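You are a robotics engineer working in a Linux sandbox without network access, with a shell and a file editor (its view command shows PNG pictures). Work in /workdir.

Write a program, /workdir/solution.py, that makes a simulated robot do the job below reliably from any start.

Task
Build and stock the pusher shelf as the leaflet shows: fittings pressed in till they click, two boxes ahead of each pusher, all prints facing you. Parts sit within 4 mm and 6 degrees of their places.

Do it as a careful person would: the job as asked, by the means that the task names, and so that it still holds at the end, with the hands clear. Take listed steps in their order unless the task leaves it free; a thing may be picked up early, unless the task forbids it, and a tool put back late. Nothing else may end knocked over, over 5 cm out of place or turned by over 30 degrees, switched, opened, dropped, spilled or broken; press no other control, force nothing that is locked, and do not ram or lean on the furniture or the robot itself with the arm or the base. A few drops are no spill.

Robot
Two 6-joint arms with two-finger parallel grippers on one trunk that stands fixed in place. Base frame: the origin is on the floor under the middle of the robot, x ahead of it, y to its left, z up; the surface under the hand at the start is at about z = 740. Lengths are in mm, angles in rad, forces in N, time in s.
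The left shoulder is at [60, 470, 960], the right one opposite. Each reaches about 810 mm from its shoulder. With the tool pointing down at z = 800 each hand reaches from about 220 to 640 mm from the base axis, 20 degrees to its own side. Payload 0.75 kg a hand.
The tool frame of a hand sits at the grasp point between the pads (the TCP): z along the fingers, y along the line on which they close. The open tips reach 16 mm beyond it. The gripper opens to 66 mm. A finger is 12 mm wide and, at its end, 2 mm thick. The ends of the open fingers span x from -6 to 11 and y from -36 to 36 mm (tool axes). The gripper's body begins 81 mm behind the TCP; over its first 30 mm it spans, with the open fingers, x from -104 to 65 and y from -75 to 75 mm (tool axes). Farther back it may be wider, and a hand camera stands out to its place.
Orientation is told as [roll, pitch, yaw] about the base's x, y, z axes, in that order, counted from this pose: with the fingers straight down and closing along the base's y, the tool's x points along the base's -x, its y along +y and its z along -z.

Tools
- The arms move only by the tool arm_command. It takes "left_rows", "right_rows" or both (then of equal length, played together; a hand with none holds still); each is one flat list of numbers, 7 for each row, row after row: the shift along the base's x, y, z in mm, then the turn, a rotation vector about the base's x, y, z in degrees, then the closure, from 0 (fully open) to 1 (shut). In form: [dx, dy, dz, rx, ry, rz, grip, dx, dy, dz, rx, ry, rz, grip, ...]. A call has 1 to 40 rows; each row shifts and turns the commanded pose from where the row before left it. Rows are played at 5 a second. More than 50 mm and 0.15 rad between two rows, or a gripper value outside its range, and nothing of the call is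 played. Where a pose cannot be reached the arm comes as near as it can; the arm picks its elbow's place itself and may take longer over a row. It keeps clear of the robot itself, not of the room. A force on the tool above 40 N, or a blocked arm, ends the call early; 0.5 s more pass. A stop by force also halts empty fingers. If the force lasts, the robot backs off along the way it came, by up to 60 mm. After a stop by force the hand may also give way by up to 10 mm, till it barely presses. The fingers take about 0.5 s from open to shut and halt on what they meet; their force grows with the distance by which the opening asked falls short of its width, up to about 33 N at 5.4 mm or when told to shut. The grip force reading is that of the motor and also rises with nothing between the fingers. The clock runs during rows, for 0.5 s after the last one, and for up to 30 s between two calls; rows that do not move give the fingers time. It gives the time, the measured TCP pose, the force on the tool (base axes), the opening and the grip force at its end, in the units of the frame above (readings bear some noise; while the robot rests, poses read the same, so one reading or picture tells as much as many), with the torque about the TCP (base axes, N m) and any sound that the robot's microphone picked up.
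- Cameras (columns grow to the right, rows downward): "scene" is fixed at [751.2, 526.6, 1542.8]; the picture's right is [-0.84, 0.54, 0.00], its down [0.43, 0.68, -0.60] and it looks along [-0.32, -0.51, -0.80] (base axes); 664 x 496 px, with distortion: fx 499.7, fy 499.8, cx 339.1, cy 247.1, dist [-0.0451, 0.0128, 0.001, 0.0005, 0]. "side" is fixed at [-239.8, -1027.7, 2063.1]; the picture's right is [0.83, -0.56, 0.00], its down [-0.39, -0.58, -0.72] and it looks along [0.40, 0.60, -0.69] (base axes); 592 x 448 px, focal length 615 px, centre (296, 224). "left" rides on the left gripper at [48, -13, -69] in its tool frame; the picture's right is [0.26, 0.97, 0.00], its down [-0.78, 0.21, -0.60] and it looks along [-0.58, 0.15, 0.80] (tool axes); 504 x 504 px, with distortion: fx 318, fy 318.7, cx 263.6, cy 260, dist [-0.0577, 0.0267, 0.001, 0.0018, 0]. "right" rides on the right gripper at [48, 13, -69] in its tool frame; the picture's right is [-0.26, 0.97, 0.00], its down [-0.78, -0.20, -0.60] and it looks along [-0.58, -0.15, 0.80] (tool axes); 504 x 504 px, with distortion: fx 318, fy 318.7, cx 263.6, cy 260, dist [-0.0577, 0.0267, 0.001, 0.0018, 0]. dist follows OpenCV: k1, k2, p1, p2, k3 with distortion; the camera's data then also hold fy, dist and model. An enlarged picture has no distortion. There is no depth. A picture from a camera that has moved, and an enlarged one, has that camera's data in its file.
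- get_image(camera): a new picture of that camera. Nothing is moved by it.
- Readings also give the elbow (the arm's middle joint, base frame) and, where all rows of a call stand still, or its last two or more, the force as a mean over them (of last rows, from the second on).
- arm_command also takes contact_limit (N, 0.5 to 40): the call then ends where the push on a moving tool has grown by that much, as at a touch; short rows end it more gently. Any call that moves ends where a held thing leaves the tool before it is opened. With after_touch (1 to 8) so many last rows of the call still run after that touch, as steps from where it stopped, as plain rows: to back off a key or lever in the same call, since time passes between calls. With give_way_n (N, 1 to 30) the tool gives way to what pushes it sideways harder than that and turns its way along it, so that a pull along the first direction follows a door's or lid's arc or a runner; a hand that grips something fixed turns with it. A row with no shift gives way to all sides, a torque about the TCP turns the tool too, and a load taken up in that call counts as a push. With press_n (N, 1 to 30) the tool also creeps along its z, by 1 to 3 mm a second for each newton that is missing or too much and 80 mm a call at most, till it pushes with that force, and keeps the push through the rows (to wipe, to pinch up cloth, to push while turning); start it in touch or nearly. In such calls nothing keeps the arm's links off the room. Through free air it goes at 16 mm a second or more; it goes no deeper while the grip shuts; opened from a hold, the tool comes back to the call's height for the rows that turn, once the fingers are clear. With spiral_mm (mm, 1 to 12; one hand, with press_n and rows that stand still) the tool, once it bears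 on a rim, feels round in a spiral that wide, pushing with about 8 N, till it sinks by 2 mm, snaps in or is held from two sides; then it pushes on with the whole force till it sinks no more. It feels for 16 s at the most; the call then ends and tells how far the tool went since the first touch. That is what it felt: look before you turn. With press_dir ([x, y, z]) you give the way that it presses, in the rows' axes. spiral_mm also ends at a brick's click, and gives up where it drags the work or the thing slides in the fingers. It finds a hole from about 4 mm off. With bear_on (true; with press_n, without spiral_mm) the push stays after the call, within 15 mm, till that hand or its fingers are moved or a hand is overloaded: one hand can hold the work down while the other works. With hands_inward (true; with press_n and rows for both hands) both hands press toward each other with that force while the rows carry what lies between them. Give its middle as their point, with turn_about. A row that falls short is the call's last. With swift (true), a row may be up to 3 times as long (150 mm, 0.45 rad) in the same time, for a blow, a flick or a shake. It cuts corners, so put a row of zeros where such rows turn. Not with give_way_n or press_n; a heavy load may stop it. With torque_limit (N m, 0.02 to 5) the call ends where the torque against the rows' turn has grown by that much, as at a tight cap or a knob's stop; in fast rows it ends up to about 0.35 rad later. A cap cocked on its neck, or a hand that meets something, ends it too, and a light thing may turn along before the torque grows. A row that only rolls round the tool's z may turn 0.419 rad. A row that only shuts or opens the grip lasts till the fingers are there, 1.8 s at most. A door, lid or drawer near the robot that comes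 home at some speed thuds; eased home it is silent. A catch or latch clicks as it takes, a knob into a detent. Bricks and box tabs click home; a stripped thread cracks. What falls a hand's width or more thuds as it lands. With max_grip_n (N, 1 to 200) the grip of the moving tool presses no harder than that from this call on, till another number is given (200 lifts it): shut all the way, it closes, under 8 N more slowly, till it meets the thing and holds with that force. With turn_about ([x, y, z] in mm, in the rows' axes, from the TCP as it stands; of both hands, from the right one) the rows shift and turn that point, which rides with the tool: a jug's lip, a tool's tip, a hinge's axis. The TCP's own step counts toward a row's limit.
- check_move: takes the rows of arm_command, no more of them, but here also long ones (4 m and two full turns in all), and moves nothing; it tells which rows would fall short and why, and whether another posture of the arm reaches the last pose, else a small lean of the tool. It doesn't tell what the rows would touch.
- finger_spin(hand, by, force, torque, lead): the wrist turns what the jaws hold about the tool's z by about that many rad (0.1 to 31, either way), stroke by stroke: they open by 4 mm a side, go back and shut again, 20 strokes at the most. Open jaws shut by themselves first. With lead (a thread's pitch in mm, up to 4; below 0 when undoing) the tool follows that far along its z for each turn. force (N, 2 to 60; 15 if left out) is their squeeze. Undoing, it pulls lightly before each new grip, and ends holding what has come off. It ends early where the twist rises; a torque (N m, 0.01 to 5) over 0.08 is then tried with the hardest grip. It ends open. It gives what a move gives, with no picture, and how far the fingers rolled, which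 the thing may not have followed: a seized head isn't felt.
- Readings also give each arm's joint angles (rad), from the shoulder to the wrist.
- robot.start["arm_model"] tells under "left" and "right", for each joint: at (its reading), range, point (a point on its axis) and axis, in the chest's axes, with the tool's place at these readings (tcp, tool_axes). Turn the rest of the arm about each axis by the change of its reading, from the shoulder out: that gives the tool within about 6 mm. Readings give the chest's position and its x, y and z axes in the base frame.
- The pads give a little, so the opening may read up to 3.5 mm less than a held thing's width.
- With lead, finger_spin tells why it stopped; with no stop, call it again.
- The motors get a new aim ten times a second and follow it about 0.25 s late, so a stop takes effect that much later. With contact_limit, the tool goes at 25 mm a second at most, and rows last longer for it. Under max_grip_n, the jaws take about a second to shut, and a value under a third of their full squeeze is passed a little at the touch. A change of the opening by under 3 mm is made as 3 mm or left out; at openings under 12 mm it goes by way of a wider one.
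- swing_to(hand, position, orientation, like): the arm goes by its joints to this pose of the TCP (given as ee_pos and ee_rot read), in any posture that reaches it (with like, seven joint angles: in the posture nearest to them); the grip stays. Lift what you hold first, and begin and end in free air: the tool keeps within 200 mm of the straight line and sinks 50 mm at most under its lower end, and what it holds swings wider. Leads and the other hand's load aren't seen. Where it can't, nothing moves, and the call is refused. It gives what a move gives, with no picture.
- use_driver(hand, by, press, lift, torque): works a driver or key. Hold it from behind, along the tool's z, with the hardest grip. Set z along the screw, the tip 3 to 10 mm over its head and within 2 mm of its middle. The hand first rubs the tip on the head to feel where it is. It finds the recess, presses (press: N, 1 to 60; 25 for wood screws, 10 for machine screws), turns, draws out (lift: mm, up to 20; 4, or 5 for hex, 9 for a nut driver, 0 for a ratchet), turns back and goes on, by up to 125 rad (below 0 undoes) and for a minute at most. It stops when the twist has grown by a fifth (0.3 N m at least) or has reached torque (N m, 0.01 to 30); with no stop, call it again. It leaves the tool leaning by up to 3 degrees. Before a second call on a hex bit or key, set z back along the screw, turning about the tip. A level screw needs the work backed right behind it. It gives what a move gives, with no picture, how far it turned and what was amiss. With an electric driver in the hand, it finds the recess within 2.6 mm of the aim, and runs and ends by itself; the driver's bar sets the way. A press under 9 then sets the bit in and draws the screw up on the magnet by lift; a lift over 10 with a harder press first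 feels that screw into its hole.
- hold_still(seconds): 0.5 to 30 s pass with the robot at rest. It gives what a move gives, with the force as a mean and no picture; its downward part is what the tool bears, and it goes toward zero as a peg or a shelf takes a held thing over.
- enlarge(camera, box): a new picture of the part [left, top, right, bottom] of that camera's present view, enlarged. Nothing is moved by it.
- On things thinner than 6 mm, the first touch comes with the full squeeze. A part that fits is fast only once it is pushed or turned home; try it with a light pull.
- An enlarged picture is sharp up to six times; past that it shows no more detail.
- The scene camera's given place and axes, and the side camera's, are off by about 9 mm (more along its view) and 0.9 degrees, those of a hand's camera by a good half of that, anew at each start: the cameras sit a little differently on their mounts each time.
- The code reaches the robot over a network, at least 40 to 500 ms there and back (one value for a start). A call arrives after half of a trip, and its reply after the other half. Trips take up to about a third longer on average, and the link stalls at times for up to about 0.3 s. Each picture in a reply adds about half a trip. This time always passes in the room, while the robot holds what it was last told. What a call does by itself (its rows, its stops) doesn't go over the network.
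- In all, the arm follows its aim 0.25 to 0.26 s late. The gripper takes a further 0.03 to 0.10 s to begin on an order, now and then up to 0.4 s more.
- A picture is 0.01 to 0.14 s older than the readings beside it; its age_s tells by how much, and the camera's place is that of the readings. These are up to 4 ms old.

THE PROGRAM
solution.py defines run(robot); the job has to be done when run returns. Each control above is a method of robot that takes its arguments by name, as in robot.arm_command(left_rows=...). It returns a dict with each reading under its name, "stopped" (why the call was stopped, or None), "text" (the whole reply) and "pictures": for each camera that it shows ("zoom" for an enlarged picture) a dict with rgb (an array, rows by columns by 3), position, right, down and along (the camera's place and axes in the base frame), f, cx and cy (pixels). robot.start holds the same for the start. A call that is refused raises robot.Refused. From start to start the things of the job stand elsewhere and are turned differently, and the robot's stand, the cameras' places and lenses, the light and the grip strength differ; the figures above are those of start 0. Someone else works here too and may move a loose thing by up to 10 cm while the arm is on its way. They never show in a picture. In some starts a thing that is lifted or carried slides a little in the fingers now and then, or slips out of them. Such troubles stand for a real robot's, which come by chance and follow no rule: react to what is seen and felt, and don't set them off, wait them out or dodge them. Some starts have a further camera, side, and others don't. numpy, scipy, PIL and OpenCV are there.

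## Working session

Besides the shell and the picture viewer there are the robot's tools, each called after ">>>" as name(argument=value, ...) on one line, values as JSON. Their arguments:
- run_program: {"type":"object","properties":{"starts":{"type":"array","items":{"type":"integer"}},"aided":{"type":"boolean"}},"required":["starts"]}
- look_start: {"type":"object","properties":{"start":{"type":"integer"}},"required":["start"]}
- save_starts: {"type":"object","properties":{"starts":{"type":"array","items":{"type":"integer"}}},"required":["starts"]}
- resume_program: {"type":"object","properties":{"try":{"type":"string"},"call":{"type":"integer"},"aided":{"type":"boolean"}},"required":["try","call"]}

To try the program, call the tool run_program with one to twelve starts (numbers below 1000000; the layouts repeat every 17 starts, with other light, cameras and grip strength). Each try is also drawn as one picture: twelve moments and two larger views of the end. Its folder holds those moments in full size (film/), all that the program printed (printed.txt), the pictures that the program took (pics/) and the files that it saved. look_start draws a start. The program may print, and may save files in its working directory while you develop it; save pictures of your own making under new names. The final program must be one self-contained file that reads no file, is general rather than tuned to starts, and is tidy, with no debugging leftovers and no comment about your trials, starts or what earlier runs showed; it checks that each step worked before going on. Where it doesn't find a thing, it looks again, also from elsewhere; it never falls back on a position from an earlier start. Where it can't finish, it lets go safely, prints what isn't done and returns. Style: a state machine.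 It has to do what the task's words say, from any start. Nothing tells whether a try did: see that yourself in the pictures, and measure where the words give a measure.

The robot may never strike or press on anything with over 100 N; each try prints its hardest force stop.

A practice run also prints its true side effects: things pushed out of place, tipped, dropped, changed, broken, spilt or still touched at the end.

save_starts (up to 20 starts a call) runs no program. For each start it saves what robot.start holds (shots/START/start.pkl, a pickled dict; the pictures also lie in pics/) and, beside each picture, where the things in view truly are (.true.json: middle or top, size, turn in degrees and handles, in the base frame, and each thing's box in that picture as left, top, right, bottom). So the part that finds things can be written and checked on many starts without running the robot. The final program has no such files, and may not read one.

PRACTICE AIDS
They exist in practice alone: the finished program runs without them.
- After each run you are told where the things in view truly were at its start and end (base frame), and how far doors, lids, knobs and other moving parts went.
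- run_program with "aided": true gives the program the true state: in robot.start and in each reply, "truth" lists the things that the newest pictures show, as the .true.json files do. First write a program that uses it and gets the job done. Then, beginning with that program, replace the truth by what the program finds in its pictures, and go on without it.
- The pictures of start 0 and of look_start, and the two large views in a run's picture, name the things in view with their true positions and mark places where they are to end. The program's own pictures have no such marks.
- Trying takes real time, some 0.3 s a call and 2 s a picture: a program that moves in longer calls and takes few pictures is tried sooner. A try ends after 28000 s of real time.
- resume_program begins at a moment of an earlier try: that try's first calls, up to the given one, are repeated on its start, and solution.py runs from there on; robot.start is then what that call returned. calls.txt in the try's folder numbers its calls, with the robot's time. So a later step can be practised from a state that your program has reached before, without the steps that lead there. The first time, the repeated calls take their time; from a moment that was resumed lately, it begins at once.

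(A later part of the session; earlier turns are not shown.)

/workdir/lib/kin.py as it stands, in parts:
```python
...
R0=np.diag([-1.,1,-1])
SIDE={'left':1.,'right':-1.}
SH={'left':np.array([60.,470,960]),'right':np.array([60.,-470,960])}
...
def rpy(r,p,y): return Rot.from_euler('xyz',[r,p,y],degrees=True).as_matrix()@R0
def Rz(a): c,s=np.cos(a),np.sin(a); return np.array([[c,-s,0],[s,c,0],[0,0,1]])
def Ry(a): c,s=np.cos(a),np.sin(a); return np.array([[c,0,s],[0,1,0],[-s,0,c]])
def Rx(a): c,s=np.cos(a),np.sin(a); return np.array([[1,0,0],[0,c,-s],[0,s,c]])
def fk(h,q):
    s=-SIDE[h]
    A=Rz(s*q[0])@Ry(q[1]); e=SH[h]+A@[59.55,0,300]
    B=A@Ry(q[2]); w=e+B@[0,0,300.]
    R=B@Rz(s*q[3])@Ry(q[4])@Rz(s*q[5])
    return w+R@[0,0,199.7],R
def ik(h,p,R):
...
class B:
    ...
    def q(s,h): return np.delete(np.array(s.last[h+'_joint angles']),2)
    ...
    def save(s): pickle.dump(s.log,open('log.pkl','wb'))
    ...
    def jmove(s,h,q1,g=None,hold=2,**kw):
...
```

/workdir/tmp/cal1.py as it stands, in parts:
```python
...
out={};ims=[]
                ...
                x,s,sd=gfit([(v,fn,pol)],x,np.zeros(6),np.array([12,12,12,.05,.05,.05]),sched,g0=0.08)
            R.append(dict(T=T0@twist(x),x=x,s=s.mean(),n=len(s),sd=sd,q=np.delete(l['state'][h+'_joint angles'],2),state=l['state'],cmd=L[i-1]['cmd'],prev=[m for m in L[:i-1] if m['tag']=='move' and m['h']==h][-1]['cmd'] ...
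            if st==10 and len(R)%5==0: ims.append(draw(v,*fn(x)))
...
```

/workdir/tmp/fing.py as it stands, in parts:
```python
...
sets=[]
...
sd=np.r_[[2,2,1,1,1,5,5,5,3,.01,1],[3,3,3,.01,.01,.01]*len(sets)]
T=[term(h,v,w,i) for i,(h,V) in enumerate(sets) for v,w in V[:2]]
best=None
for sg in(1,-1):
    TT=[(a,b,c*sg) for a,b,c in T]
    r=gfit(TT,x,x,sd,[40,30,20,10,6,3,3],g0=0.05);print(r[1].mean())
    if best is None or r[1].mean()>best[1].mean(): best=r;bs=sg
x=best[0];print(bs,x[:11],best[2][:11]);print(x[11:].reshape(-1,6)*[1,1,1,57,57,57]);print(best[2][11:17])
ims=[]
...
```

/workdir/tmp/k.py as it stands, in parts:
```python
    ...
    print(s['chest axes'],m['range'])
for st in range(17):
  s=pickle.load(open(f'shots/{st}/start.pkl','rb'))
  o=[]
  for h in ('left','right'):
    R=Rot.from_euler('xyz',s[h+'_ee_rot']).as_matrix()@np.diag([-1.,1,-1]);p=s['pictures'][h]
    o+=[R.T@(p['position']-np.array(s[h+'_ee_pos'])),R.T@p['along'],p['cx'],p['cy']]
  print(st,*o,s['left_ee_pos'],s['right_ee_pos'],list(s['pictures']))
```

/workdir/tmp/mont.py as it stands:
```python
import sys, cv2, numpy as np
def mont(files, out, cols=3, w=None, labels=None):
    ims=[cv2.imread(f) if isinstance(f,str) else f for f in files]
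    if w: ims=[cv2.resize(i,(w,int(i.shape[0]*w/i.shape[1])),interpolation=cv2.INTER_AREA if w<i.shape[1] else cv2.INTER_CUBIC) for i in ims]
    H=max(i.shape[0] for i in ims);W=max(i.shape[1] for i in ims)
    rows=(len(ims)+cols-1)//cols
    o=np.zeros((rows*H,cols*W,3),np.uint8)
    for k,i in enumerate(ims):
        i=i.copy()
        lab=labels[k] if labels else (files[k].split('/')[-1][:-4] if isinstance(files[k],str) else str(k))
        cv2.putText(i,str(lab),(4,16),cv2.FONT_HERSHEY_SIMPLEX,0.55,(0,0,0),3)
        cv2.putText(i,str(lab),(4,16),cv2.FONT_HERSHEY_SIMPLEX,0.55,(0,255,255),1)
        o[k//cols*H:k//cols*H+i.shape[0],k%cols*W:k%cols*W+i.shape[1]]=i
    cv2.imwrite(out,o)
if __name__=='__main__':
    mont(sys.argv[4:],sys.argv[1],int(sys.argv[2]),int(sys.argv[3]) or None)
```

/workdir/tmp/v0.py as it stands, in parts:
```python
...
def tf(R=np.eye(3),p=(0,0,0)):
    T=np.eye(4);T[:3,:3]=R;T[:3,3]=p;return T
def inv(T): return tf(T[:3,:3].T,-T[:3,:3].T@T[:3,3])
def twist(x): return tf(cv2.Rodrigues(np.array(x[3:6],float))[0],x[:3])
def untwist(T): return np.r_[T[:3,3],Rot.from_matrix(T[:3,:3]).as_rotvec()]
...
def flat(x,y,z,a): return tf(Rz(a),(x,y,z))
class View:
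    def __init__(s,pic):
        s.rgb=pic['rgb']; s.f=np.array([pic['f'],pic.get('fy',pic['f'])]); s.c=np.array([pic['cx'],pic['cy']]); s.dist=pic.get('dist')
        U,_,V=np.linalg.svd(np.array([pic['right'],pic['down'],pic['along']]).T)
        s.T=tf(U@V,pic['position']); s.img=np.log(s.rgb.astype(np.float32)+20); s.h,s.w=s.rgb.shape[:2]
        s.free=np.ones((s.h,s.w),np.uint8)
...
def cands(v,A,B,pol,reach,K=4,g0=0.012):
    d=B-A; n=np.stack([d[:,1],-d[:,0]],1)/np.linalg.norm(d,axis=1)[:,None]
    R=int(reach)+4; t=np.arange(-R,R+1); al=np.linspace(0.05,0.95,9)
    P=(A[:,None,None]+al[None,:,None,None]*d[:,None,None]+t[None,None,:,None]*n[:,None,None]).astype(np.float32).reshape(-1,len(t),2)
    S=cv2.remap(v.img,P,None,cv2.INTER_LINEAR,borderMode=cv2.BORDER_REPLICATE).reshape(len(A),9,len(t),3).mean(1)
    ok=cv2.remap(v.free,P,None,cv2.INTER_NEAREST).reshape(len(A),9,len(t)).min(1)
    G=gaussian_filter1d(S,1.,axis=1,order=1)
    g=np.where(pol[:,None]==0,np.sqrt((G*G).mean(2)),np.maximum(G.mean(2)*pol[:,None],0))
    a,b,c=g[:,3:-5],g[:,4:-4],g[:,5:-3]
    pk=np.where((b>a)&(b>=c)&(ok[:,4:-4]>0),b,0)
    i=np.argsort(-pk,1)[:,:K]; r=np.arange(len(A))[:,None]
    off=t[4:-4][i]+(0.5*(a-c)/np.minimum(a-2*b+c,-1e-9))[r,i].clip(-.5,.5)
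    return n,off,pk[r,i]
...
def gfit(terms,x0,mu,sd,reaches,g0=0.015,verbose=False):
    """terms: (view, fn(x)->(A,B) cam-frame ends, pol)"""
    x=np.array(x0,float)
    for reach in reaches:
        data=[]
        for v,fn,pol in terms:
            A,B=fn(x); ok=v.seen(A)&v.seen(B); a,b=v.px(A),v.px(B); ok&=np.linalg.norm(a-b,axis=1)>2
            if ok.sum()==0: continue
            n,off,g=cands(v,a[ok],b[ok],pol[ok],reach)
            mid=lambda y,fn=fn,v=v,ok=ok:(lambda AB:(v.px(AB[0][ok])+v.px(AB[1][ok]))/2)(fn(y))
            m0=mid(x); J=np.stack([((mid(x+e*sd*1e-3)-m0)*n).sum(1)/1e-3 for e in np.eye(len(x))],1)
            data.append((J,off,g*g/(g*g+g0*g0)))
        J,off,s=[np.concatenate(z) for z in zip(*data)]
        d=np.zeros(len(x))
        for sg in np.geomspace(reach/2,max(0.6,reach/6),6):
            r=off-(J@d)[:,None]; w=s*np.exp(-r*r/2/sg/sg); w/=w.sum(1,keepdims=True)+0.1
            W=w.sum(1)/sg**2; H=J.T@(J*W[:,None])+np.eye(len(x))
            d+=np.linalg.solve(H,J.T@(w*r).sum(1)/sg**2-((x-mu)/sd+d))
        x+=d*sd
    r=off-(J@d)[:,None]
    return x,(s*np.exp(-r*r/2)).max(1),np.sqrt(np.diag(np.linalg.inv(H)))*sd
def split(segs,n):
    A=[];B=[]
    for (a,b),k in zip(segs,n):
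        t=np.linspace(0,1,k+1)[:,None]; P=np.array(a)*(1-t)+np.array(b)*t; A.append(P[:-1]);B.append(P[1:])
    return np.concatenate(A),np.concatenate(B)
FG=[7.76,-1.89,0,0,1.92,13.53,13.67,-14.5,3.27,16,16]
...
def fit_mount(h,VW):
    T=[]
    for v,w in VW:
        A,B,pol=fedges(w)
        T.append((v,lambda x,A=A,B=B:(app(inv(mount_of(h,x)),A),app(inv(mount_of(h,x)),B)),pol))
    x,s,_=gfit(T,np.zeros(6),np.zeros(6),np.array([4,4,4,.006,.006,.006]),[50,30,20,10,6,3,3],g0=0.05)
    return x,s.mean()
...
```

View /workdir/tmp/a.png

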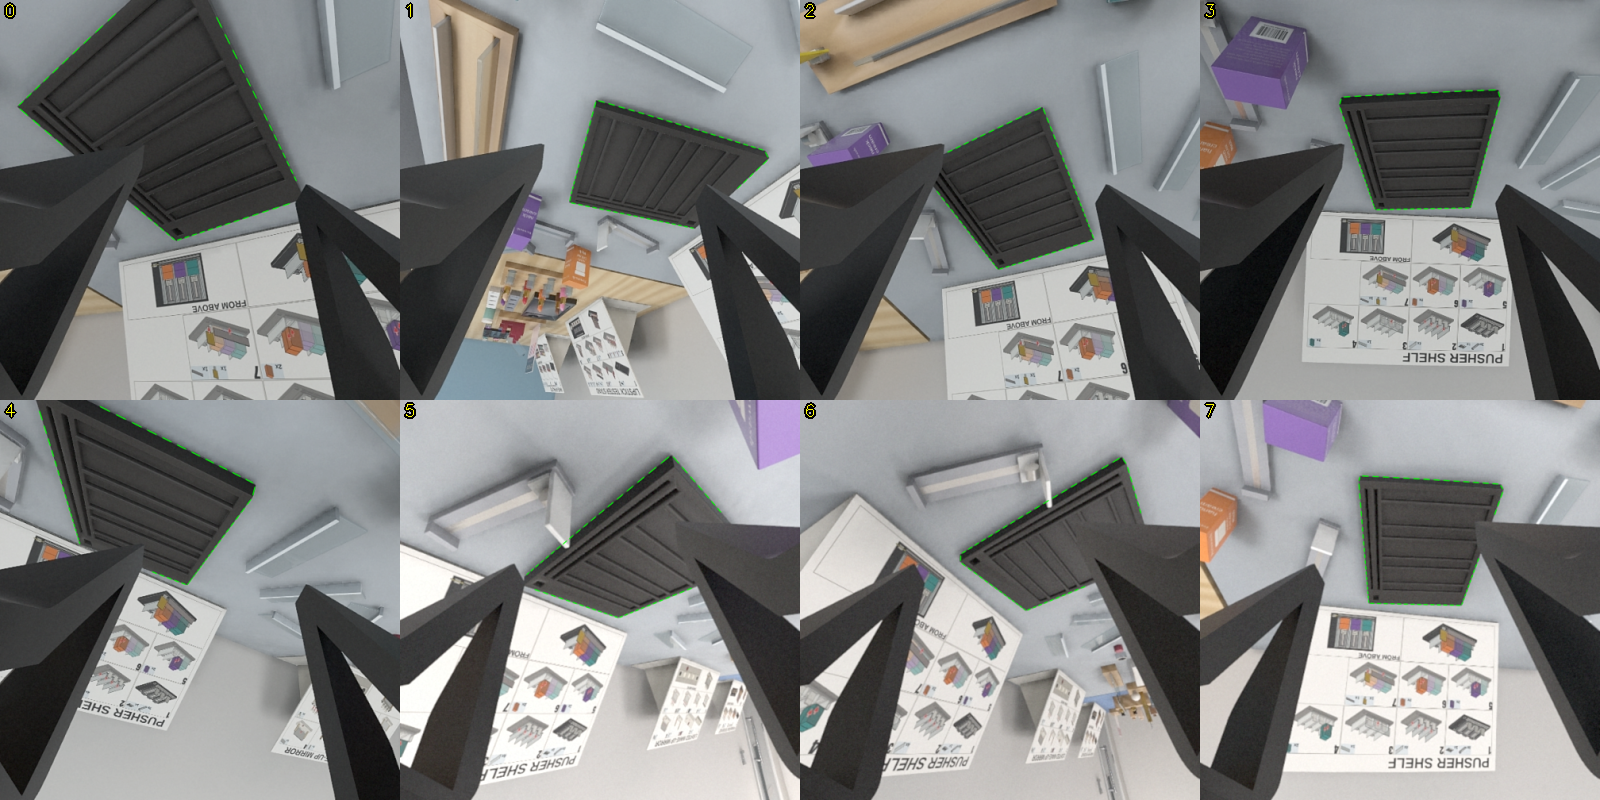

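```bash
cd /workdir; sed -i 's/return x,(s\*np.exp(-r\*r\/2)).max(1),np.sqrt(np.diag(np.linalg.inv(H)))\*sd/gfit.H=H\/np.outer(sd,sd)\n    return x,(s*np.exp(-r*r\/2)).max(1),np.sqrt(np.diag(np.linalg.inv(H)))*sd/' tmp/v0.py; sed -i 's/R.append(dict(T=/R.append(dict(H=gfit.H,T=/' tmp/cal1.py; python3 tmp/cal1.py >/dev/null
cat > tmp/cal2.py <<'E'
exec(open('/workdir/tmp/v0.py').read())
from scipy.optimize import least_squares
O=pickle.load(open('tmp/cal1.pkl','rb'))
def grav(h,q):
    """gravity torques (Nm) about each joint, rough masses"""
    s=-SIDE[h];A0=Rz(s*q[0]);A=A0@Ry(q[1]);e=A@[59.55,0,300];Bm=A@Ry(q[2]);w=e+Bm@[0,0,300.];C=Bm@Rz(s*q[3]);Dm=C@Ry(q[4]);R=Dm@Rz(s*q[5])
    ms=[(0.8,A@[20,0,206]),(0.45,e+Bm@[0,0,105]),(0.41,e+Bm@[0,0,250]),(0.12,w+Dm@[0,0,45]),(0.6,w+R@[-12,0,105])]
    ax=[(np.array([0,0,s]),np.zeros(3),0),(A0[:,1],np.zeros(3),0),(A0[:,1],e,1),(s*Bm[:,2],w,3),(C[:,1],w,3),(s*R[:,2],w,4)]
    return np.array([sum(a@np.cross(c-p,[0,0,-9.81*m]) for m,c in ms[k:])/1000 for a,p,k in ax])
if __name__=='__main__':
  for model in ('off','off+g','off+g+dir','off+g+sg','off+g+dir+len'):
    print(model)
    for (st,h),o in O.items():
        R=[r for r in o['R'] if r['s']>0.7]
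        G=np.array([grav(h,r['q']) for r in R]);Dr=np.array([np.tanh((r['cmd']-r['prev'])/0.02) for r in R])
        Ls=[np.linalg.cholesky(r['H']).T for r in R]
        sd=np.r_[[.03]*6,[.005]*3,[1,1,1,.005],np.array([0,.005,.005,.02,.02,.05])*('g' in model),np.array([.005]*6)*('dir' in model or 'sg' in model),np.array([3,3,3,3,.01,.01])*('len' in model)]
        def res(z,raw=False):
            x=z*sd;out=[]
            for r,g,d,Lc in zip(R,G,Dr,Ls):
                if 'sg' in model: d=np.tanh(g/0.02)
                p,Rm=fk(h,r['q']+x[:6]+x[13:19]*g+x[19:25]*d)
                p=p+Rm[:,2]*x[25]+(p-SH[h])*x[26]/600
                p=p+np.cross([x[29],x[30],0],p-SH[h]);Rm=Rx(x[29])@Ry(x[30])@Rm
                T=tf(Rm,p)@o['M']@twist(np.r_[0,0,0,x[6:9]])
                e=untwist(inv(o['D']@flat(*x[9:13])@inv(o['D'])@r['T'])@T)
                out.append(e if raw else Lc@e)
            return np.array(out) if raw else np.r_[np.concatenate(out)/2,z]
        f=least_squares(res,np.zeros(len(sd)),loss='soft_l1',max_nfev=15);x=f.x*sd;e=res(f.x,True)
        print(st,h[0],'rms %.2f'%np.sqrt((f.fun**2).mean()),np.median(abs(e),0)*[1,1,1,57,57,57],'off',np.degrees(x[:6]).round(1),*(['g',np.degrees(x[14:19]).round(2)] if 'g' in model else []),*(['d',np.degrees(x[19:25])] if 'dir' in model or 'sg' in model else []),*([x[25:27]] if 'len' in model else []))
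  X=[(r['q']-r['cmd'],np.sign(r['cmd']-r['prev']),grav(h,r['q']),r['cmd']-r['prev']) for (st,h),o in O.items() for r in o['R']]
  E,S,G,DD=[np.array(z) for z in zip(*X)]
  for j in range(6):
    k=abs(DD[:,j])>0.06
    A=np.c_[np.ones(len(E)),S[:,j],G[:,j],S[:,j]*abs(G[:,j])][k];c=np.linalg.lstsq(A,E[k,j],rcond=None)[0];print(j,c*1000,(E[k,j]-A@c).std()*1000,G[:,j].mean())
E
python3 tmp/cal2.py
```

```text
off
0 l rms 4.30 [2.49 2.06 0.86 0.32 0.31 0.2 ] off [ 0.7 -0.2  0.1 -0.7 -1.   0.1]
0 r rms 2.38 [1.78 2.   1.17 0.3  0.21 0.2 ] off [-0.5 -0.5  0.5  0.9 -0.6 -3.2]
2 l rms 2.22 [2.42 2.07 1.03 0.33 0.34 0.21] off [-0.9 -0.7  0.8  1.5  0.9 -0.5]
2 r rms 1.26 [1.76 1.08 0.58 0.16 0.22 0.19] off [-0.7 -0.7  0.5  1.3  0.9  2.1]
10 l rms 1.66 [2.04 1.59 1.   0.22 0.31 0.13] off [ 0.6 -0.2  0.4 -1.5 -1.2 -2.1]
10 r rms 4.16 [3.03 2.34 1.22 0.26 0.43 0.35] off [ 0.9 -0.1  0.1 -3.3 -3.3 -2.7]
13 l rms 9.45 [1.58 1.41 0.47 0.24 0.27 0.18] off [-1.3  0.6 -0.7  1.5  3.2 -1.9]
13 r rms 1.81 [2.82 2.19 1.04 0.29 0.32 0.31] off [ 0.1 -0.7  0.7 -1.4  0.7 -1.4]
off+g
0 l rms 4.26 [2.06 1.48 0.79 0.28 0.21 0.18] off [ 0.6  0.1  0.3 -0.6 -0.9  0. ] g [-0.01 -0.15  0.42  0.7   0.78]
0 r rms 2.26 [1.04 1.86 0.85 0.33 0.13 0.14] off [-0.6  0.6  0.   0.9 -0.4 -3.3] g [-0.07 -0.04 -0.04  0.05  0.45]
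2 l rms 2.05 [2.39 2.18 1.01 0.34 0.33 0.25] off [-0.9 -0.5  1.4  1.5  1.  -0.5] g [-0.02 -0.26 -0.03  0.53  0.52]
2 r rms 1.26 [1.54 1.16 0.58 0.16 0.19 0.18] off [-0.7 -0.4  0.7  1.3  1.   2. ] g [-0.01 -0.13  0.2   0.27  0.83]
10 l rms 1.66 [2.5  1.64 0.94 0.26 0.31 0.21] off [ 0.7 -0.4  0.6 -1.5 -1.  -2. ] g [ 0.   -0.08  0.07 -0.01  0.1 ]
10 r rms 4.50 [3.88 5.17 0.67 0.79 0.54 0.26] off [ 1.4 -2.8  1.7 -3.2 -3.8 -2.1] g [0.17 0.16 1.16 0.21 0.11]
13 l rms 9.41 [1.47 1.03 0.65 0.24 0.19 0.17] off [-1.2  0.9 -1.2  1.5  3.5 -1.2] g [-0.04  0.1   0.32  0.52  2.83]
13 r rms 1.66 [1.94 2.32 1.14 0.27 0.31 0.24] off [ 0.1  0.5 -0.4 -1.4  0.7 -1.4] g [-0.08  0.17 -0.22 -0.17  0.88]
off+g+dir
0 l rms 4.11 [2.1  1.66 0.92 0.25 0.17 0.2 ] off [ 0.5  0.3  0.2 -0.6 -0.9 -0. ] g [-0.01 -0.15  0.32  1.18  0.59] d [-0.04 -0.02  0.02 -0.01  0.02  0.01]
0 r rms 2.42 [1.62 1.95 1.31 0.39 0.21 0.1 ] off [-0.5 -0.5  0.7  1.  -0.7 -3. ] g [-0.01  0.07  0.09 -0.3   0.05] d [ 0.03 -0.   -0.03  0.06  0.01 -0.05]
2 l rms 2.27 [2.69 2.06 1.28 0.31 0.33 0.12] off [-0.9 -0.4  0.7  1.4  0.9 -0.9] g [-0.01  0.   -0.01  0.14  0.  ] d [ 0.03 -0.01  0.01  0.02  0.02  0.04]
2 r rms 1.21 [1.45 1.11 0.59 0.19 0.18 0.14] off [-0.7 -0.2  0.6  1.2  1.   1.9] g [-0.02 -0.13  0.46  0.52  0.4 ] d [-0.    0.   -0.    0.03  0.03 -0.02]
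10 l rms 1.56 [2.27 1.46 0.7  0.25 0.29 0.2 ] off [ 0.6 -0.3  0.3 -1.5 -1.  -2.1] g [ 0.   -0.01  0.37  0.25  0.22] d [0.02 0.   0.01 0.01 0.04 0.01]
10 r rms 6.28 [2.29 5.55 7.44 1.08 0.4  0.19] off [ 1.5  0.2 -0.2 -3.1 -2.2 -1.9] g [ 0.04 -0.04  0.45 -0.09 -0.  ] d [ 0.    0.04  0.01  0.02  0.04 -0.01]
13 l rms 9.49 [1.35 1.22 0.69 0.21 0.22 0.17] off [-1.3  1.4 -1.   1.4  3.3 -2. ] g [-0.07 -0.02 -0.54  0.38  0.05] d [ 0.01 -0.   -0.01 -0.01  0.01 -0.01]
13 r rms 1.69 [2.26 2.11 1.29 0.29 0.3  0.18] off [ 0.1  0.6 -0.9 -1.3  0.7 -1.1] g [-0.07  0.29  0.02 -0.23  0.25] d [-0.02 -0.   -0.02 -0.03 -0.05 -0.11]
off+g+sg
0 l rms 4.34 [1.83 2.13 0.8  0.4  0.23 0.12] off [ 0.4 -0.8  1.1 -0.6 -1.1  0. ] g [ 0.05 -0.17  0.59  0.76 -0.08] d [-0.   -0.02  0.03  0.02 -0.01 -0.05]
0 r rms 2.18 [1.11 1.97 0.79 0.31 0.09 0.14] off [-0.6  0.8 -0.1  0.9 -0.4 -3.1] g [-0.08 -0.06 -0.36  0.01 -0.  ] d [-0.    0.02 -0.    0.14  0.03  0.  ]
2 l rms 2.16 [2.03 1.74 1.07 0.29 0.26 0.22] off [-0.9 -0.4  1.2  1.5  0.9 -0.6] g [-0.01 -0.21 -0.04  0.7   0.23] d [ 0.   -0.01  0.03  0.07  0.11  0.12]
2 r rms 1.21 [1.38 1.24 0.51 0.19 0.17 0.16] off [-0.7 -0.3  0.6  1.2  1.   1.9] g [-0.01 -0.13 -0.04  0.64  0.32] d [ 0.   -0.01  0.02 -0.   -0.09  0.17]
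10 l rms 1.60 [2.45 1.65 0.93 0.26 0.3  0.21] off [ 0.6 -0.4  0.3 -1.5 -1.1 -2. ] g [ 0.   -0.01  0.15 -0.3   0.16] d [ 0.   -0.01  0.01 -0.    0.11  0.07]
10 r rms 5.13 [2.2  6.37 4.07 1.06 0.31 0.17] off [ 1.6 -1.   0.6 -3.3 -2.7 -1.7] g [ 0.07  0.04  0.68 -0.17  0.  ] d [-0.   -0.03  0.02  0.17 -0.02  0.  ]
13 l rms 9.47 [1.11 1.03 0.73 0.21 0.17 0.17] off [-1.3  1.4 -1.2  1.5  3.4 -1.9] g [-0.07 -0.01 -0.29  0.48  0.1 ] d [-0.    0.04 -0.03  0.    0.06  0.05]
13 r rms 1.62 [2.29 2.14 1.15 0.3  0.33 0.22] off [ 0.1  0.4 -0.5 -1.4  0.7 -1.1] g [-0.07  0.22 -0.4  -0.04  0.07] d [-0.    0.01 -0.01  0.12 -0.    0.04]
off+g+dir+len
0 l rms 4.15 [1.99 2.52 0.72 0.44 0.17 0.14] off [ 0.4 -0.6  0.6 -0.6 -1.1  0.1] g [ 0.05 -0.01  0.59  0.11 -0.02] d [-0.    0.    0.04  0.03  0.01  0.03] [-2.68 -1.81]
0 r rms 2.06 [0.98 1.99 0.5  0.31 0.15 0.1 ] off [-0.4  0.6 -0.   0.9 -0.7 -3.1] g [-0.04  0.14 -0.01 -0.64  0.6 ] d [ 0.03 -0.01 -0.03  0.07  0.02 -0.05] [-3.29  1.05]
2 l rms 2.17 [2.06 1.16 1.12 0.22 0.25 0.11] off [-1.  -0.3  1.   1.4  0.9 -0.9] g [ 0.01 -0.05  0.14  0.22  0.03] d [ 0.03 -0.01  0.    0.03  0.02  0.06] [-0.87  1.12]
2 r rms 1.09 [1.1  0.76 0.29 0.14 0.13 0.09] off [-0.8  0.6  0.4  1.3  1.1  2. ] g [-0.   -0.08  0.39  0.22  0.16] d [-0.01 -0.01 -0.    0.01  0.02 -0.02] [-1.36  4.19]
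10 l rms 1.48 [1.39 1.14 0.36 0.15 0.19 0.08] off [ 0.7  1.1 -0.2 -1.5 -0.9 -2. ] g [-0.01  0.04  0.43  0.17 -0.02] d [ 0.02 -0.01  0.01  0.01  0.03  0.04] [-1.6   4.15]
10 r rms 6.02 [2.85 7.11 6.01 1.   0.38 0.15] off [ 1.5 -0.1 -0.1 -3.1 -2.3 -1.9] g [ 0.04 -0.03  0.49 -0.13  0.  ] d [ 0.01 -0.02  0.06  0.    0.04 -0.01] [-0.73 -0.8 ]
13 l rms 9.84 [0.78 2.35 1.15 0.4  0.14 0.09] off [-1.3  1.3 -1.1  1.6  3.9 -1.8] g [-0.03 -0.01  0.13  0.46  0.09] d [ 0.   -0.04 -0.03 -0.04 -0.01 -0.03] [-0.08  4.34]
13 r rms 1.37 [1.66 1.82 0.55 0.22 0.27 0.12] off [ 0.7  1.5 -1.3 -1.3  0.9 -0.9] g [-0.07  0.39  0.09 -0.64  0.11] d [-0.02  0.03  0.01 -0.02 -0.03 -0.05] [-1.87  7.43]
0 [-5.65 -1.78  0.    0.  ] 5.7901303368884705 0.0
1 [-13.8   -0.09   3.6   -1.6 ] 12.381299417498298 7.363418834550227
2 [-110.2   128.12   28.79  -37.2 ] 20.857229968706513 3.608033363842743
3 [ 11.14  -4.03 -32.75  -3.06] 10.927307195489911 -0.008499479110686327
4 [ 17.63   3.11 -42.27 -37.81] 21.57059645561513 0.12762230314937253
5 [  -7.94   -4.52 -589.8  -880.21] 11.553169284360582 0.001102906888393559
```

```bash
cd /workdir; cat > tmp/cal3.py <<'E'
exec(open('/workdir/tmp/cal2.py').read().split("if __name__")[0])
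def fkx(h,q,Lx):
    s=-SIDE[h]
    A=Rx(Lx[3])@Ry(Lx[4])@Rz(s*q[0])@Ry(q[1]); e=SH[h]+Lx[5:8]+A@[59.55,0,300+Lx[0]]
    B=A@Ry(q[2]); w=e+B@[0,0,300.+Lx[1]]
    R=B@Rz(s*q[3])@Ry(q[4])@Rz(s*q[5])
    return w+R@[0,0,199.7+Lx[2]],R
for model in ('off','off g','off g mount','off g mount gain','off g mount len','off g mount base'):
    print(model);tot=[]
    for (st,h),o in O.items():
        R=[r for r in o['R'] if r['s']>0.7]
        G=np.array([grav(h,r['q']) for r in R])
        Ls=[np.linalg.cholesky(r['H']).T for r in R]
        sd=np.r_[[.03]*6,[.005]*3,[1,1,1,.005],np.array([0,.003,.005,.02,.02,.02])*(' g' in model),np.array([.01]*6)*('gain' in model),np.array([3,3,3])*('len' in model),np.array([.01,.01,3,3,3])*('base' in model),np.array([2,2,2])*('mount' in model)]
        def res(z,raw=False):
            x=z*sd;out=[]
            for r,g,Lc in zip(R,G,Ls):
                p,Rm=fkx(h,r['q']+x[:6]+x[13:19]*(g-[0,7,3.5,0,0,0])+x[19:25]*(r['q']-[.8,.6,1.2,0,1.2,.8]),x[25:33])
                T=tf(Rm,p)@tf(p=x[33:36])@o['M']@twist(np.r_[0,0,0,x[6:9]])
                e=untwist(inv(o['D']@flat(*x[9:13])@inv(o['D'])@r['T'])@T)
                out.append(e if raw else Lc@e)
            return np.array(out)
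        z=np.zeros(len(sd));w=np.ones(len(R))
        for it in range(3):
            e=res(z);J=np.stack([(res(z+1e-3*d)-e)/1e-3 for d in np.eye(len(z))],-1);dz=0*z
            for k in range(15):
                H=np.einsum('nia,nib,n->ab',J,J,w/4)+np.eye(len(z));dz=-np.linalg.solve(H,np.einsum('nia,ni,n->a',J,e,w/4)+z)
                c=((e+J@dz)**2).mean(1);w=1/(1+c/np.median(c)/2)**2
            z+=dz
        x=z*sd;e=res(z,True);tot.append(np.median(c)**.5)
        print(st,h[0],'%.2f'%np.median(c)**.5,np.median(abs(e),0)*[1,1,1,57,57,57],*(['g',np.degrees(x[14:19]).round(2)] if model.endswith(' g') else []),*(['k',100*(x[19:25])] if 'gain' in model else []),*([x[25:28]] if 'len' in model else []),*([x[33:36],x[6:9]*57] if model.endswith('mount') else []),*([x[28:30]*57,x[30:33]] if 'base' in model else []))
    print(np.mean(tot))
E
python3 tmp/cal3.py
```

```text
off
0 l 3.50 [2.24 2.11 1.09 0.29 0.31 0.21]
0 r 3.18 [1.48 1.83 1.2  0.26 0.19 0.19]
2 l 2.63 [2.27 1.85 1.14 0.32 0.28 0.2 ]
2 r 2.44 [1.5  1.18 0.51 0.18 0.19 0.17]
10 l 2.72 [2.35 1.68 0.85 0.25 0.32 0.17]
10 r 2.99 [2.42 1.93 1.7  0.29 0.37 0.25]
13 l 2.54 [1.63 1.4  0.79 0.28 0.26 0.15]
13 r 3.44 [3.06 1.97 1.12 0.31 0.36 0.28]
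2.927053999718971
off g
0 l 3.31 [1.91 1.81 0.84 0.32 0.22 0.19] g [ 0.03 -0.1   0.7   0.77 -0.03]
0 r 3.04 [1.33 1.79 1.06 0.29 0.16 0.14] g [-0.04  0.   -0.04 -0.03  0.2 ]
2 l 2.76 [2.07 1.75 1.   0.3  0.26 0.21] g [-0.    0.07  0.42  0.57  0.04]
2 r 2.21 [1.18 1.17 0.56 0.15 0.14 0.13] g [-0.02  0.02  0.24  0.18  0.09]
10 l 2.54 [2.24 1.56 0.74 0.24 0.32 0.19] g [ 0.02 -0.23  0.14 -0.04 -0.01]
10 r 3.20 [2.54 2.7  1.34 0.4  0.34 0.22] g [0.04 0.03 0.71 0.13 0.19]
13 l 2.53 [1.87 1.14 0.65 0.25 0.22 0.16] g [-0.05  0.02  0.4   0.85  0.3 ]
13 r 3.05 [2.17 2.1  1.31 0.29 0.31 0.23] g [-0.08  0.15 -0.12 -0.19  0.09]
2.8318844298344086
off g mount
0 l 2.49 [1.35 1.81 0.96 0.28 0.16 0.12] [ 2.67 -1.09 -0.9 ] [-0.63  0.04  0.04]
0 r 2.97 [0.89 1.41 0.55 0.26 0.14 0.08] [ 2.03  1.18 -1.97] [-0.5  -0.12 -0.2 ]
2 l 2.02 [1.35 2.01 0.89 0.29 0.19 0.16] [ 2.21  0.45 -0.34] [-0.3  -0.27 -0.2 ]
2 r 1.97 [0.95 0.82 0.47 0.19 0.12 0.1 ] [1.05 1.38 0.9 ] [-0.36 -0.16 -0.08]
10 l 2.19 [1.82 1.55 0.81 0.23 0.29 0.17] [ 1.52 -0.06  0.8 ] [-0.49 -0.23 -0.11]
10 r 2.94 [1.78 2.13 1.24 0.24 0.2  0.19] [ 3.25 -0.04  0.41] [-0.48 -0.   -0.07]
13 l 2.01 [1.15 1.31 0.47 0.2  0.11 0.1 ] [-0.2  -1.89 -0.22] [-0.41  0.09  0.16]
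13 r 2.43 [1.27 2.38 1.13 0.31 0.22 0.16] [ 3.27 -0.4  -0.02] [-0.73  0.02  0.01]
2.3776241658924646
off g mount gain
0 l 2.07 [1.58 1.27 0.39 0.22 0.2  0.09] k [0.81 0.55 0.7  0.11 0.82 0.21]
0 r 2.08 [1.01 1.49 0.49 0.22 0.11 0.07] k [ 0.49  0.56  0.67  0.82  0.38 -0.07]
2 l 1.87 [1.04 1.77 0.58 0.25 0.16 0.14] k [ 0.24 -0.38  0.91  0.24  0.48  0.09]
2 r 1.95 [0.67 1.   0.32 0.11 0.11 0.09] k [ 0.16 -0.21  0.63  0.36  0.61 -0.07]
10 l 1.86 [0.79 1.28 0.28 0.1  0.1  0.12] k [ 0.78 -0.29  0.68  0.53  0.48  0.46]
10 r 2.38 [1.47 2.1  0.99 0.31 0.2  0.16] k [ 1.81  0.81 -0.09  0.25 -0.02  0.35]
13 l 2.08 [0.71 1.21 0.45 0.22 0.15 0.09] k [0.44 0.06 0.78 0.43 0.43 0.04]
13 r 2.16 [1.65 2.61 0.69 0.27 0.26 0.09] k [ 0.48  0.56  1.    0.61  0.42 -0.07]
2.05724954100666
off g mount len
0 l 2.31 [1.64 1.22 0.64 0.23 0.13 0.11] [ 1.54  0.2  -0.58]
0 r 2.08 [1.02 1.5  0.5  0.29 0.15 0.07] [ 2.5  -2.18 -0.98]
2 l 2.05 [0.87 1.29 0.58 0.18 0.12 0.09] [ 1.41  2.93 -0.1 ]
2 r 1.83 [0.86 0.86 0.19 0.1  0.15 0.08] [2.52 0.31 0.52]
10 l 1.95 [1.88 1.43 0.61 0.23 0.28 0.14] [1.06 0.56 0.95]
10 r 2.89 [1.79 1.75 1.3  0.23 0.21 0.16] [ 1.63 -2.94 -0.13]
13 l 1.77 [1.19 1.55 0.36 0.29 0.17 0.13] [3.43 0.36 0.43]
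13 r 2.00 [1.44 2.09 0.52 0.23 0.2  0.11] [ 3.49 -0.43  0.45]
2.11109845835387
off g mount base
0 l 1.98 [1.56 1.77 0.68 0.3  0.2  0.14] [ 0.21 -0.24] [-1.92  2.62 -3.25]
0 r 2.29 [0.88 2.33 0.53 0.25 0.08 0.19] [ 0.32 -0.57] [-3.42 -2.35 -4.31]
2 l 1.78 [1.37 2.11 0.97 0.3  0.18 0.15] [-0.43 -0.06] [ 3.1   2.24 -2.93]
2 r 1.84 [1.17 0.79 0.48 0.18 0.15 0.14] [ 0.17 -0.12] [ 0.22 -0.21 -3.27]
10 l 1.92 [1.91 1.51 0.62 0.25 0.3  0.17] [0.03 0.05] [-1.96  2.06 -4.23]
10 r 2.96 [2.27 1.89 1.7  0.29 0.23 0.34] [ 0.49 -0.36] [-8.17 -1.87 -3.88]
13 l 1.45 [0.7  1.08 0.31 0.16 0.13 0.12] [ 0.19 -0.54] [ 3.87  0.26 -2.3 ]
13 r 2.50 [2.06 1.84 1.28 0.34 0.32 0.23] [ 0.45 -0.76] [ 1.02 -3.09 -4.09]
2.0904032901466665
```

```bash
cd /workdir
python3 - <<'E'
s=open('/workdir/tmp/v0.py').read()
s=s.replace("s.img=np.log(s.rgb.astype(np.float32)+20)","s.img=s.rgb.astype(np.float32)")
s=s.replace("    pk=np.where((b>a)&(b>=c)&(ok[:,4:-4]>0),b,0)","    pk=np.where((b>a)&(b>=c)&(ok[:,4:-4]>0),b/(S.mean(2)[:,4:-4]+20),0)")
open('/workdir/tmp/v0.py','w').write(s)
s=open('/workdir/tmp/fing.py').read()
s=s.replace("T=[term","""for st in range(17):
    S=pickle.load(open(f'shots/{st}/start.pkl','rb'))
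    for h in SIDE: sets.append((h,[(View(S['pictures'][h]),S[h+'_width'])]))
x=np.r_[FG,np.concatenate([fit_mount(h,V[:2])[0] for h,V in sets])];mu=np.r_[FG,np.zeros(6*len(sets))]
print([round(fit_mount(h,V[:2])[1],2) for h,V in sets])
keep=[fit_mount(h,V[:2])[1]>0.75 for h,V in sets]
sd=np.r_[[3,3,1,1,1,5,5,5,3,3,3],[3,3,3,.006,.006,.006]*len(sets)]
T=[term""").replace("for v,w in V[:2]]","for v,w in V[:2] if keep[i]]").replace("for sg in(1,-1):\n    TT","for sg in(-1,):\n    TT").replace("gfit(TT,x,x,sd,[40,30,20,10,6,3,3]","gfit(TT,x,mu,sd,[4,3,3]").replace("print(x[11:].reshape(-1,6)*[1,1,1,57,57,57])","print(x[11:].reshape(-1,6)[keep].mean(0),x[11:].reshape(-1,6)[keep].std(0))")
open('/workdir/tmp/fing2.py','w').write(s)
E
python3 tmp/fing2.py
cat lib/kin.py > solution.py; cat >> solution.py <<'E'
def run(robot):
    b=B(robot); h='right'
    b.jmove('left',ik('left',np.array([300,420,1050.]),rpy(0,0,0)))
    for p,R in (([470,-150,900],rpy(0,-10,0)),([350,-350,900],rpy(0,0,40))):
        q=ik(h,np.array(p,float),R); b.jmove(h,q)
        for k in range(3): b.jmove(h,q,hold=4)
        for sg in ([1,1,-1,1,1,1],[1,-1,-1,-1,1,-1]):
          for d in [1]*6+[-1]*12+[1]*6:
            q=q+np.array(sg)*d*np.array([.006,.006,.01,.012,.012,.012]); b.jmove(h,q,hold=1)
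    b.save()
E
```

```text
[np.float64(0.95), np.float64(0.97), np.float64(0.95), np.float64(0.97), np.float64(0.93), np.float64(0.96), np.float64(0.88), np.float64(0.97), np.float64(0.59), np.float64(0.61), np.float64(0.6), np.float64(0.63), np.float64(0.88), np.float64(0.41), np.float64(0.58), np.float64(0.61), np.float64(0.76), np.float64(0.39), np.float64(0.59), np.float64(0.83), np.float64(0.77), np.float64(0.81), np.float64(0.78), np.float64(0.58), np.float64(0.6), np.float64(0.87), np.float64(0.8), np.float64(0.83), np.float64(0.69), np.float64(0.65), np.float64(0.62), np.float64(0.65), np.float64(0.62), np.float64(0.46), np.float64(0.74), np.float64(0.62), np.float64(0.96), np.float64(0.81), np.float64(0.62), np.float64(0.79), np.float64(0.52), np.float64(0.62)]
0.897896379264021
-1 [  8.23  -1.36  -0.05  -0.22   1.99  14.32  14.49 -14.66   3.41  17.69  17.44] [0.65 0.66 0.13 0.1  0.4  0.66 0.5  0.71 0.14 0.72 0.7 ]
[-0.06  0.38 -0.17 -0.   -0.   -0.  ] [3.48 3.82 3.78 0.   0.   0.  ]
[0.66 0.32 0.67 0.   0.   0.  ]
```

>>> run_program(starts=[13], aided=true)

```text
start 13: the program ran to its end; ended at 114 s after 105 calls; force stops 0; side effects: none; picture: runs/007_start13/film.png
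truly, at the start (base frame, mm): pusher shelf deck middle [525.0, 28.0, 748.0], turned -90.0 degrees; eye cream box middle [394.0, 300.0, 781.0], turned -17.0 degrees; eye cream box middle [477.0, -146.0, 781.0], turned 49.0 degrees; neck cream box middle [330.0, 379.0, 781.0], turned -11.0 degrees; neck cream box middle [346.0, -163.0, 781.0], turned -122.0 degrees; hand cream box middle [400.0, 377.0, 781.0], turned 6.0 degrees; hand cream box middle [370.0, -253.0, 781.0], turned -92.0 degrees; price strip middle [286.0, 49.0, 764.0], turned -91.0 degrees; lane divider middle [592.0, 191.0, 762.0], turned -72.0 degrees; lane divider middle [347.0, 208.0, 745.0], turned 111.0 degrees; lane divider middle [517.0, 286.0, 762.0], turned -113.0 degrees; lane divider middle [722.0, 341.0, 745.0], turned -80.0 degrees; front fence middle [326.0, 48.0, 771.0], turned -91.0 degrees; pusher track middle [590.0, -153.0, 750.0], turned 84.0 degrees; pusher track middle [578.0, -227.0, 750.0], turned -89.0 degrees; pusher track middle [473.0, -310.0, 750.0], turned -67.0 degrees
truly, at the end (base frame, mm): pusher shelf deck middle [525.0, 28.0, 748.0], turned -90.0 degrees; eye cream box middle [394.0, 300.0, 781.0], turned -17.0 degrees; eye cream box middle [477.0, -146.0, 781.0], turned 49.0 degrees; neck cream box middle [330.0, 379.0, 781.0], turned -11.0 degrees; neck cream box middle [346.0, -163.0, 781.0], turned -122.0 degrees; hand cream box middle [400.0, 377.0, 781.0], turned 6.0 degrees; hand cream box middle [370.0, -253.0, 781.0], turned -92.0 degrees; price strip middle [286.0, 49.0, 764.0], turned -91.0 degrees; lane divider middle [592.0, 191.0, 762.0], turned -72.0 degrees; lane divider middle [347.0, 208.0, 745.0], turned 111.0 degrees; lane divider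 middle [517.0, 286.0, 762.0], turned -113.0 degrees; lane divider middle [722.0, 341.0, 745.0], turned -80.0 degrees; front fence middle [326.0, 48.0, 771.0], turned -91.0 degrees; pusher track middle [590.0, -153.0, 750.0], turned 84.0 degrees; pusher track middle [578.0, -227.0, 750.0], turned -89.0 degrees; pusher track middle [473.0, -310.0, 750.0], turned -67.0 degrees
```

```bash
cd /workdir; python3 - <<'E'
exec(open('/workdir/tmp/cal2.py').read().split("if __name__")[0])
L=pickle.load(open('runs/007_start13/log.pkl','rb'))[1:]
for i,l in enumerate(L[:82]):
    if 28<i<52 and i%2: continue
    s=l['state'];q=np.delete(s['right_joint angles'],2);qe=ik('right',np.array(s['right_ee_pos']),Rot.from_euler('xyz',s['right_ee_rot']).as_matrix()@R0)
    print(i,((l['cmd']-L[0 if i<52 else 52]['cmd'])*1000).round().astype(int)[:3],((q-l['cmd'])*1000).round().astype(int),(fk('right',q)[0]-s['right_ee_pos']).round(1),s['right_contact_force'])
E
```

```text
0 [0 0 0] [  3 -14  24   5  -2   1] [-0.1 -0.2  0.3] [-5.0, -4.1, 0.3]
1 [0 0 0] [  3 -14  22   5  -2   1] [0.2 0.1 0.7] [-3.2, -3.8, -0.3]
2 [0 0 0] [  3 -14  22   5  -4   1] [0.2 0.3 0.6] [-4.0, -3.0, 0.2]
3 [0 0 0] [  3 -12  21   5  -4  -1] [-0.   0.2 -0.1] [-3.4, -1.8, -0.2]
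4 [  6   6 -10] [ -3 -13  24   6  -9 -13] [-0.4 -0.   0.1] [-4.3, -3.9, -0.5]
5 [ 12  12 -20] [ -8 -10  20   2  -5  -9] [-0.2  0.   0.6] [-3.7, -2.9, 0.3]
6 [ 18  18 -30] [ -8 -12  24   2 -12  -9] [ 0.3  0.4 -0. ] [-4.0, -4.6, -1.2]
7 [ 24  24 -40] [ -6 -10  19   1  -5  -8] [-0.   0.4 -0.1] [-2.7, -2.9, 0.3]
8 [ 30  30 -50] [ -8 -14  29  -1 -15 -10] [-0.1 -0.3 -0.5] [-3.4, -4.7, -0.3]
9 [ 36  36 -60] [ -9 -11  20   3  -2 -13] [-0.1 -0.3 -0.2] [-4.1, -4.3, 0.1]
10 [ 30  30 -50] [-3 -5 10  6 -6  1] [ 0.1 -0.7 -0. ] [2.9, 1.8, 0.5]
11 [ 24  24 -40] [ 3  1 10  8 -6 -1] [ 0.  -0.2  0.1] [2.5, 2.4, 1.3]
12 [ 18  18 -30] [4 7 2 9 2 0] [-0.2  0.3  0.1] [2.6, 3.2, 0.2]
13 [ 12  12 -20] [ 5 13  4  7 -3  3] [-0.4  0.4 -0. ] [4.1, 4.1, -0.7]
14 [  6   6 -10] [ 5 17  4  6 -4 -4] [ 0.1  0.  -0.4] [5.2, 4.7, -0.5]
15 [0 0 0] [  4  14  10   9 -11  -2] [ 0.1 -0.4  0.3] [6.0, 4.5, -1.6]
16 [-6 -6 10] [ 7 19  2  9 -1  1] [-0.7  0.4 -0.9] [5.4, 4.0, -1.4]
17 [-12 -12  20] [ 6 19  1  7  1  3] [-0.1 -0.4 -0.3] [5.0, 4.0, -1.6]
18 [-18 -18  30] [ 5 18  1 13 -3  1] [-0.5  0.4 -0.4] [5.3, 4.7, -1.3]
19 [-24 -24  40] [  4  19   0  13  -1 -10] [-0.1 -0.1 -0.1] [4.7, 5.4, -0.6]
20 [-30 -30  50] [ 3 20 -1 15  0 -9] [-0.4  0.4 -0.4] [4.7, 4.8, -1.7]
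21 [-36 -36  60] [ 4 17  1 16 -2 -5] [-0.4  0.2  0.2] [4.6, 3.6, -0.9]
22 [-30 -30  50] [ -2  11  11   6  -5 -12] [-0.5  0.3  0. ] [1.5, 1.5, -1.7]
23 [-24 -24  40] [ -8   5  21  10  -6 -15] [-0.6  0.3 -0.2] [-1.5, -2.7, -2.1]
24 [-18 -18  30] [ -9  -1  22   6 -10 -17] [0.2 0.  0.1] [-2.4, -2.2, -0.6]
25 [-12 -12  20] [ -5  -7  25   7  -9 -10] [-0.  -0.3 -0.1] [-3.9, -3.1, -0.4]
26 [-6 -6 10] [ -9 -13  30   3 -13 -13] [ 0.1 -0.8 -0.3] [-3.6, -4.2, 0.1]
27 [0 0 0] [ -6 -14  29   5 -16 -13] [-0.3  0.4 -0.2] [-3.5, -4.7, 0.0]
28 [  6  -6 -10] [ -7  -8  25   7 -12  -1] [-0.3  0.5  0.1] [-2.8, -3.7, -1.0]
30 [ 18 -18 -30] [ -8   3  19   6 -10   1] [ 0.4 -0.   0.2] [-2.0, -2.3, -1.2]
32 [ 30 -30 -50] [-8 15 18  9 -8 -5] [ 0.1 -0.2 -0.1] [-0.3, -1.2, -1.8]
34 [ 30 -30 -50] [ -3  11   8   8   3 -16] [-0.  -0.  -0.4] [0.4, 0.8, -1.2]
36 [ 18 -18 -30] [  6  -1   5   5  -3 -17] [-0.1  0.1 -0.4] [2.0, 2.0, 0.8]
38 [  6  -6 -10] [  5  -9   6   3  -5 -16] [-0.1 -0.2 -0.4] [-0.6, 0.0, 2.6]
40 [-6  6 10] [  3  -9   4   7  -4 -14] [0.2 0.4 0.5] [0.8, -0.8, 1.3]
42 [-18  18  30] [  5  -9   3   6  -4 -10] [-0.3  0.2 -0.2] [0.5, -0.3, 2.2]
44 [-30  30  50] [  6  -9   9   1  -8 -10] [-0.1 -0.3  0.1] [2.1, 1.3, 1.4]
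46 [-30  30  50] [-2 -5 16  5 -5  2] [-0.2  0.5 -0.1] [-1.6, -1.2, 0.1]
48 [-18  18  30] [ -6   7  24   6 -10   2] [-0.5  0.4 -0.6] [-0.6, -0.9, -2.6]
50 [-6  6 10] [-9 17 19 11 -4 -2] [-0.1 -0.4 -0.3] [-1.3, 0.7, -2.6]
52 [0 0 0] [  2   5 -18  23  29 -10] [-0.2 -0.3  0.1] [3.8, 1.8, -1.6]
53 [0 0 0] [  2   5 -18  23  29 -10] [ 0.  -0.1  0.1] [3.2, 2.5, -0.2]
54 [0 0 0] [  1   5 -17  23  29 -10] [-0.1 -0.4 -0.1] [2.6, 2.0, 0.1]
55 [0 0 0] [  1   3 -17  23  29 -10] [ 0.1 -0.1  0.6] [3.6, 1.5, 0.2]
56 [  6   6 -10] [ -5  -3  -7  21  22 -22] [ 0.4 -0.2  0.5] [2.2, 0.2, -0.4]
57 [ 12  12 -20] [-11  -9  -2  23  26 -27] [-0.1 -0.1  0. ] [-2.7, -1.3, -0.4]
58 [ 18  18 -30] [-16 -15   5  18  19 -23] [ 0.1 -0.1  0.3] [-3.1, -2.2, -1.5]
59 [ 24  24 -40] [-15 -14   4  18  17 -25] [ 0.1 -0.4  0.3] [-3.0, -2.3, -1.2]
60 [ 30  30 -50] [-12 -13   5  19  18 -18] [0.2 0.4 0.6] [-2.2, -2.4, 0.0]
61 [ 36  36 -60] [-14 -12   5  19  18 -23] [-0.2  0.2 -0.1] [-4.1, -2.2, -0.8]
62 [ 30  30 -50] [ -8  -6  -5  19  25 -11] [-0.4  0.1 -0.3] [-0.1, 0.1, 0.5]
63 [ 24  24 -40] [ -4   0 -12  27  21 -16] [ 0.2 -0.1 -0.1] [0.5, 1.7, 1.0]
64 [ 18  18 -30] [ -7   4 -13  27  22 -18] [0.3 0.1 0.3] [3.6, 1.6, 0.2]
65 [ 12  12 -20] [ -6   3 -12  27  24 -22] [-0.5  0.1 -0.1] [4.4, 2.0, -0.6]
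66 [  6   6 -10] [ -7   8 -19  26  29 -18] [ 0.5 -0.2  0.3] [2.7, 1.7, -0.9]
67 [0 0 0] [ -5   5 -15  24  23 -17] [0.3 0.  0.3] [1.9, 2.0, -0.3]
68 [-6 -6 10] [ -6   7 -18  26  30 -15] [-0.2 -0.5  0.2] [3.7, 2.3, -0.1]
69 [-12 -12  20] [ -6   3 -16  26  30 -24] [0.2 0.3 0.1] [2.6, 1.6, -0.5]
70 [-18 -18  30] [ -9   6 -15  34  26 -30] [-0.   0.  -0.3] [3.1, 1.8, -0.7]
71 [-24 -24  40] [ -3   5 -17  27  26 -18] [0.3 0.2 0.2] [2.7, 2.1, -0.8]
72 [-30 -30  50] [ -6   7 -18  30  29 -25] [-0.2 -0.4 -0.2] [3.9, 2.3, -0.5]
73 [-36 -36  60] [ -5   6 -17  30  33 -25] [-0.7 -0.  -0.2] [3.3, 2.2, -0.7]
74 [-30 -30  50] [-11   0  -7  25  21 -37] [-0.3 -0.1  0. ] [1.7, 0.1, -1.3]
75 [-24 -24  40] [-15  -6   3  24  19 -30] [-0.6  0.1 -0.1] [-1.4, -0.5, -1.7]
76 [-18 -18  30] [-18 -10   0  27  25 -35] [0.2 0.3 0.5] [-3.3, -1.4, -0.7]
77 [-12 -12  20] [-19 -13   3  24  20 -35] [ 0.2 -0.   0.3] [-2.3, -2.8, -0.6]
78 [-6 -6 10] [-14 -12   1  24  25 -26] [0.1 0.1 0.2] [-3.1, -1.7, -0.3]
79 [0 0 0] [-15 -12   6  19  17 -27] [-0.1 -0.4 -0.1] [-1.8, -1.5, -0.8]
80 [  6  -6 -10] [-19  -6  -1  28  25 -15] [-0.  -0.1 -0.1] [-2.6, -1.8, -0.2]
81 [ 12 -12 -20] [-20   0  -2  27  24 -19] [ 0.3 -0.2  0.1] [-0.1, -0.1, -1.7]
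```

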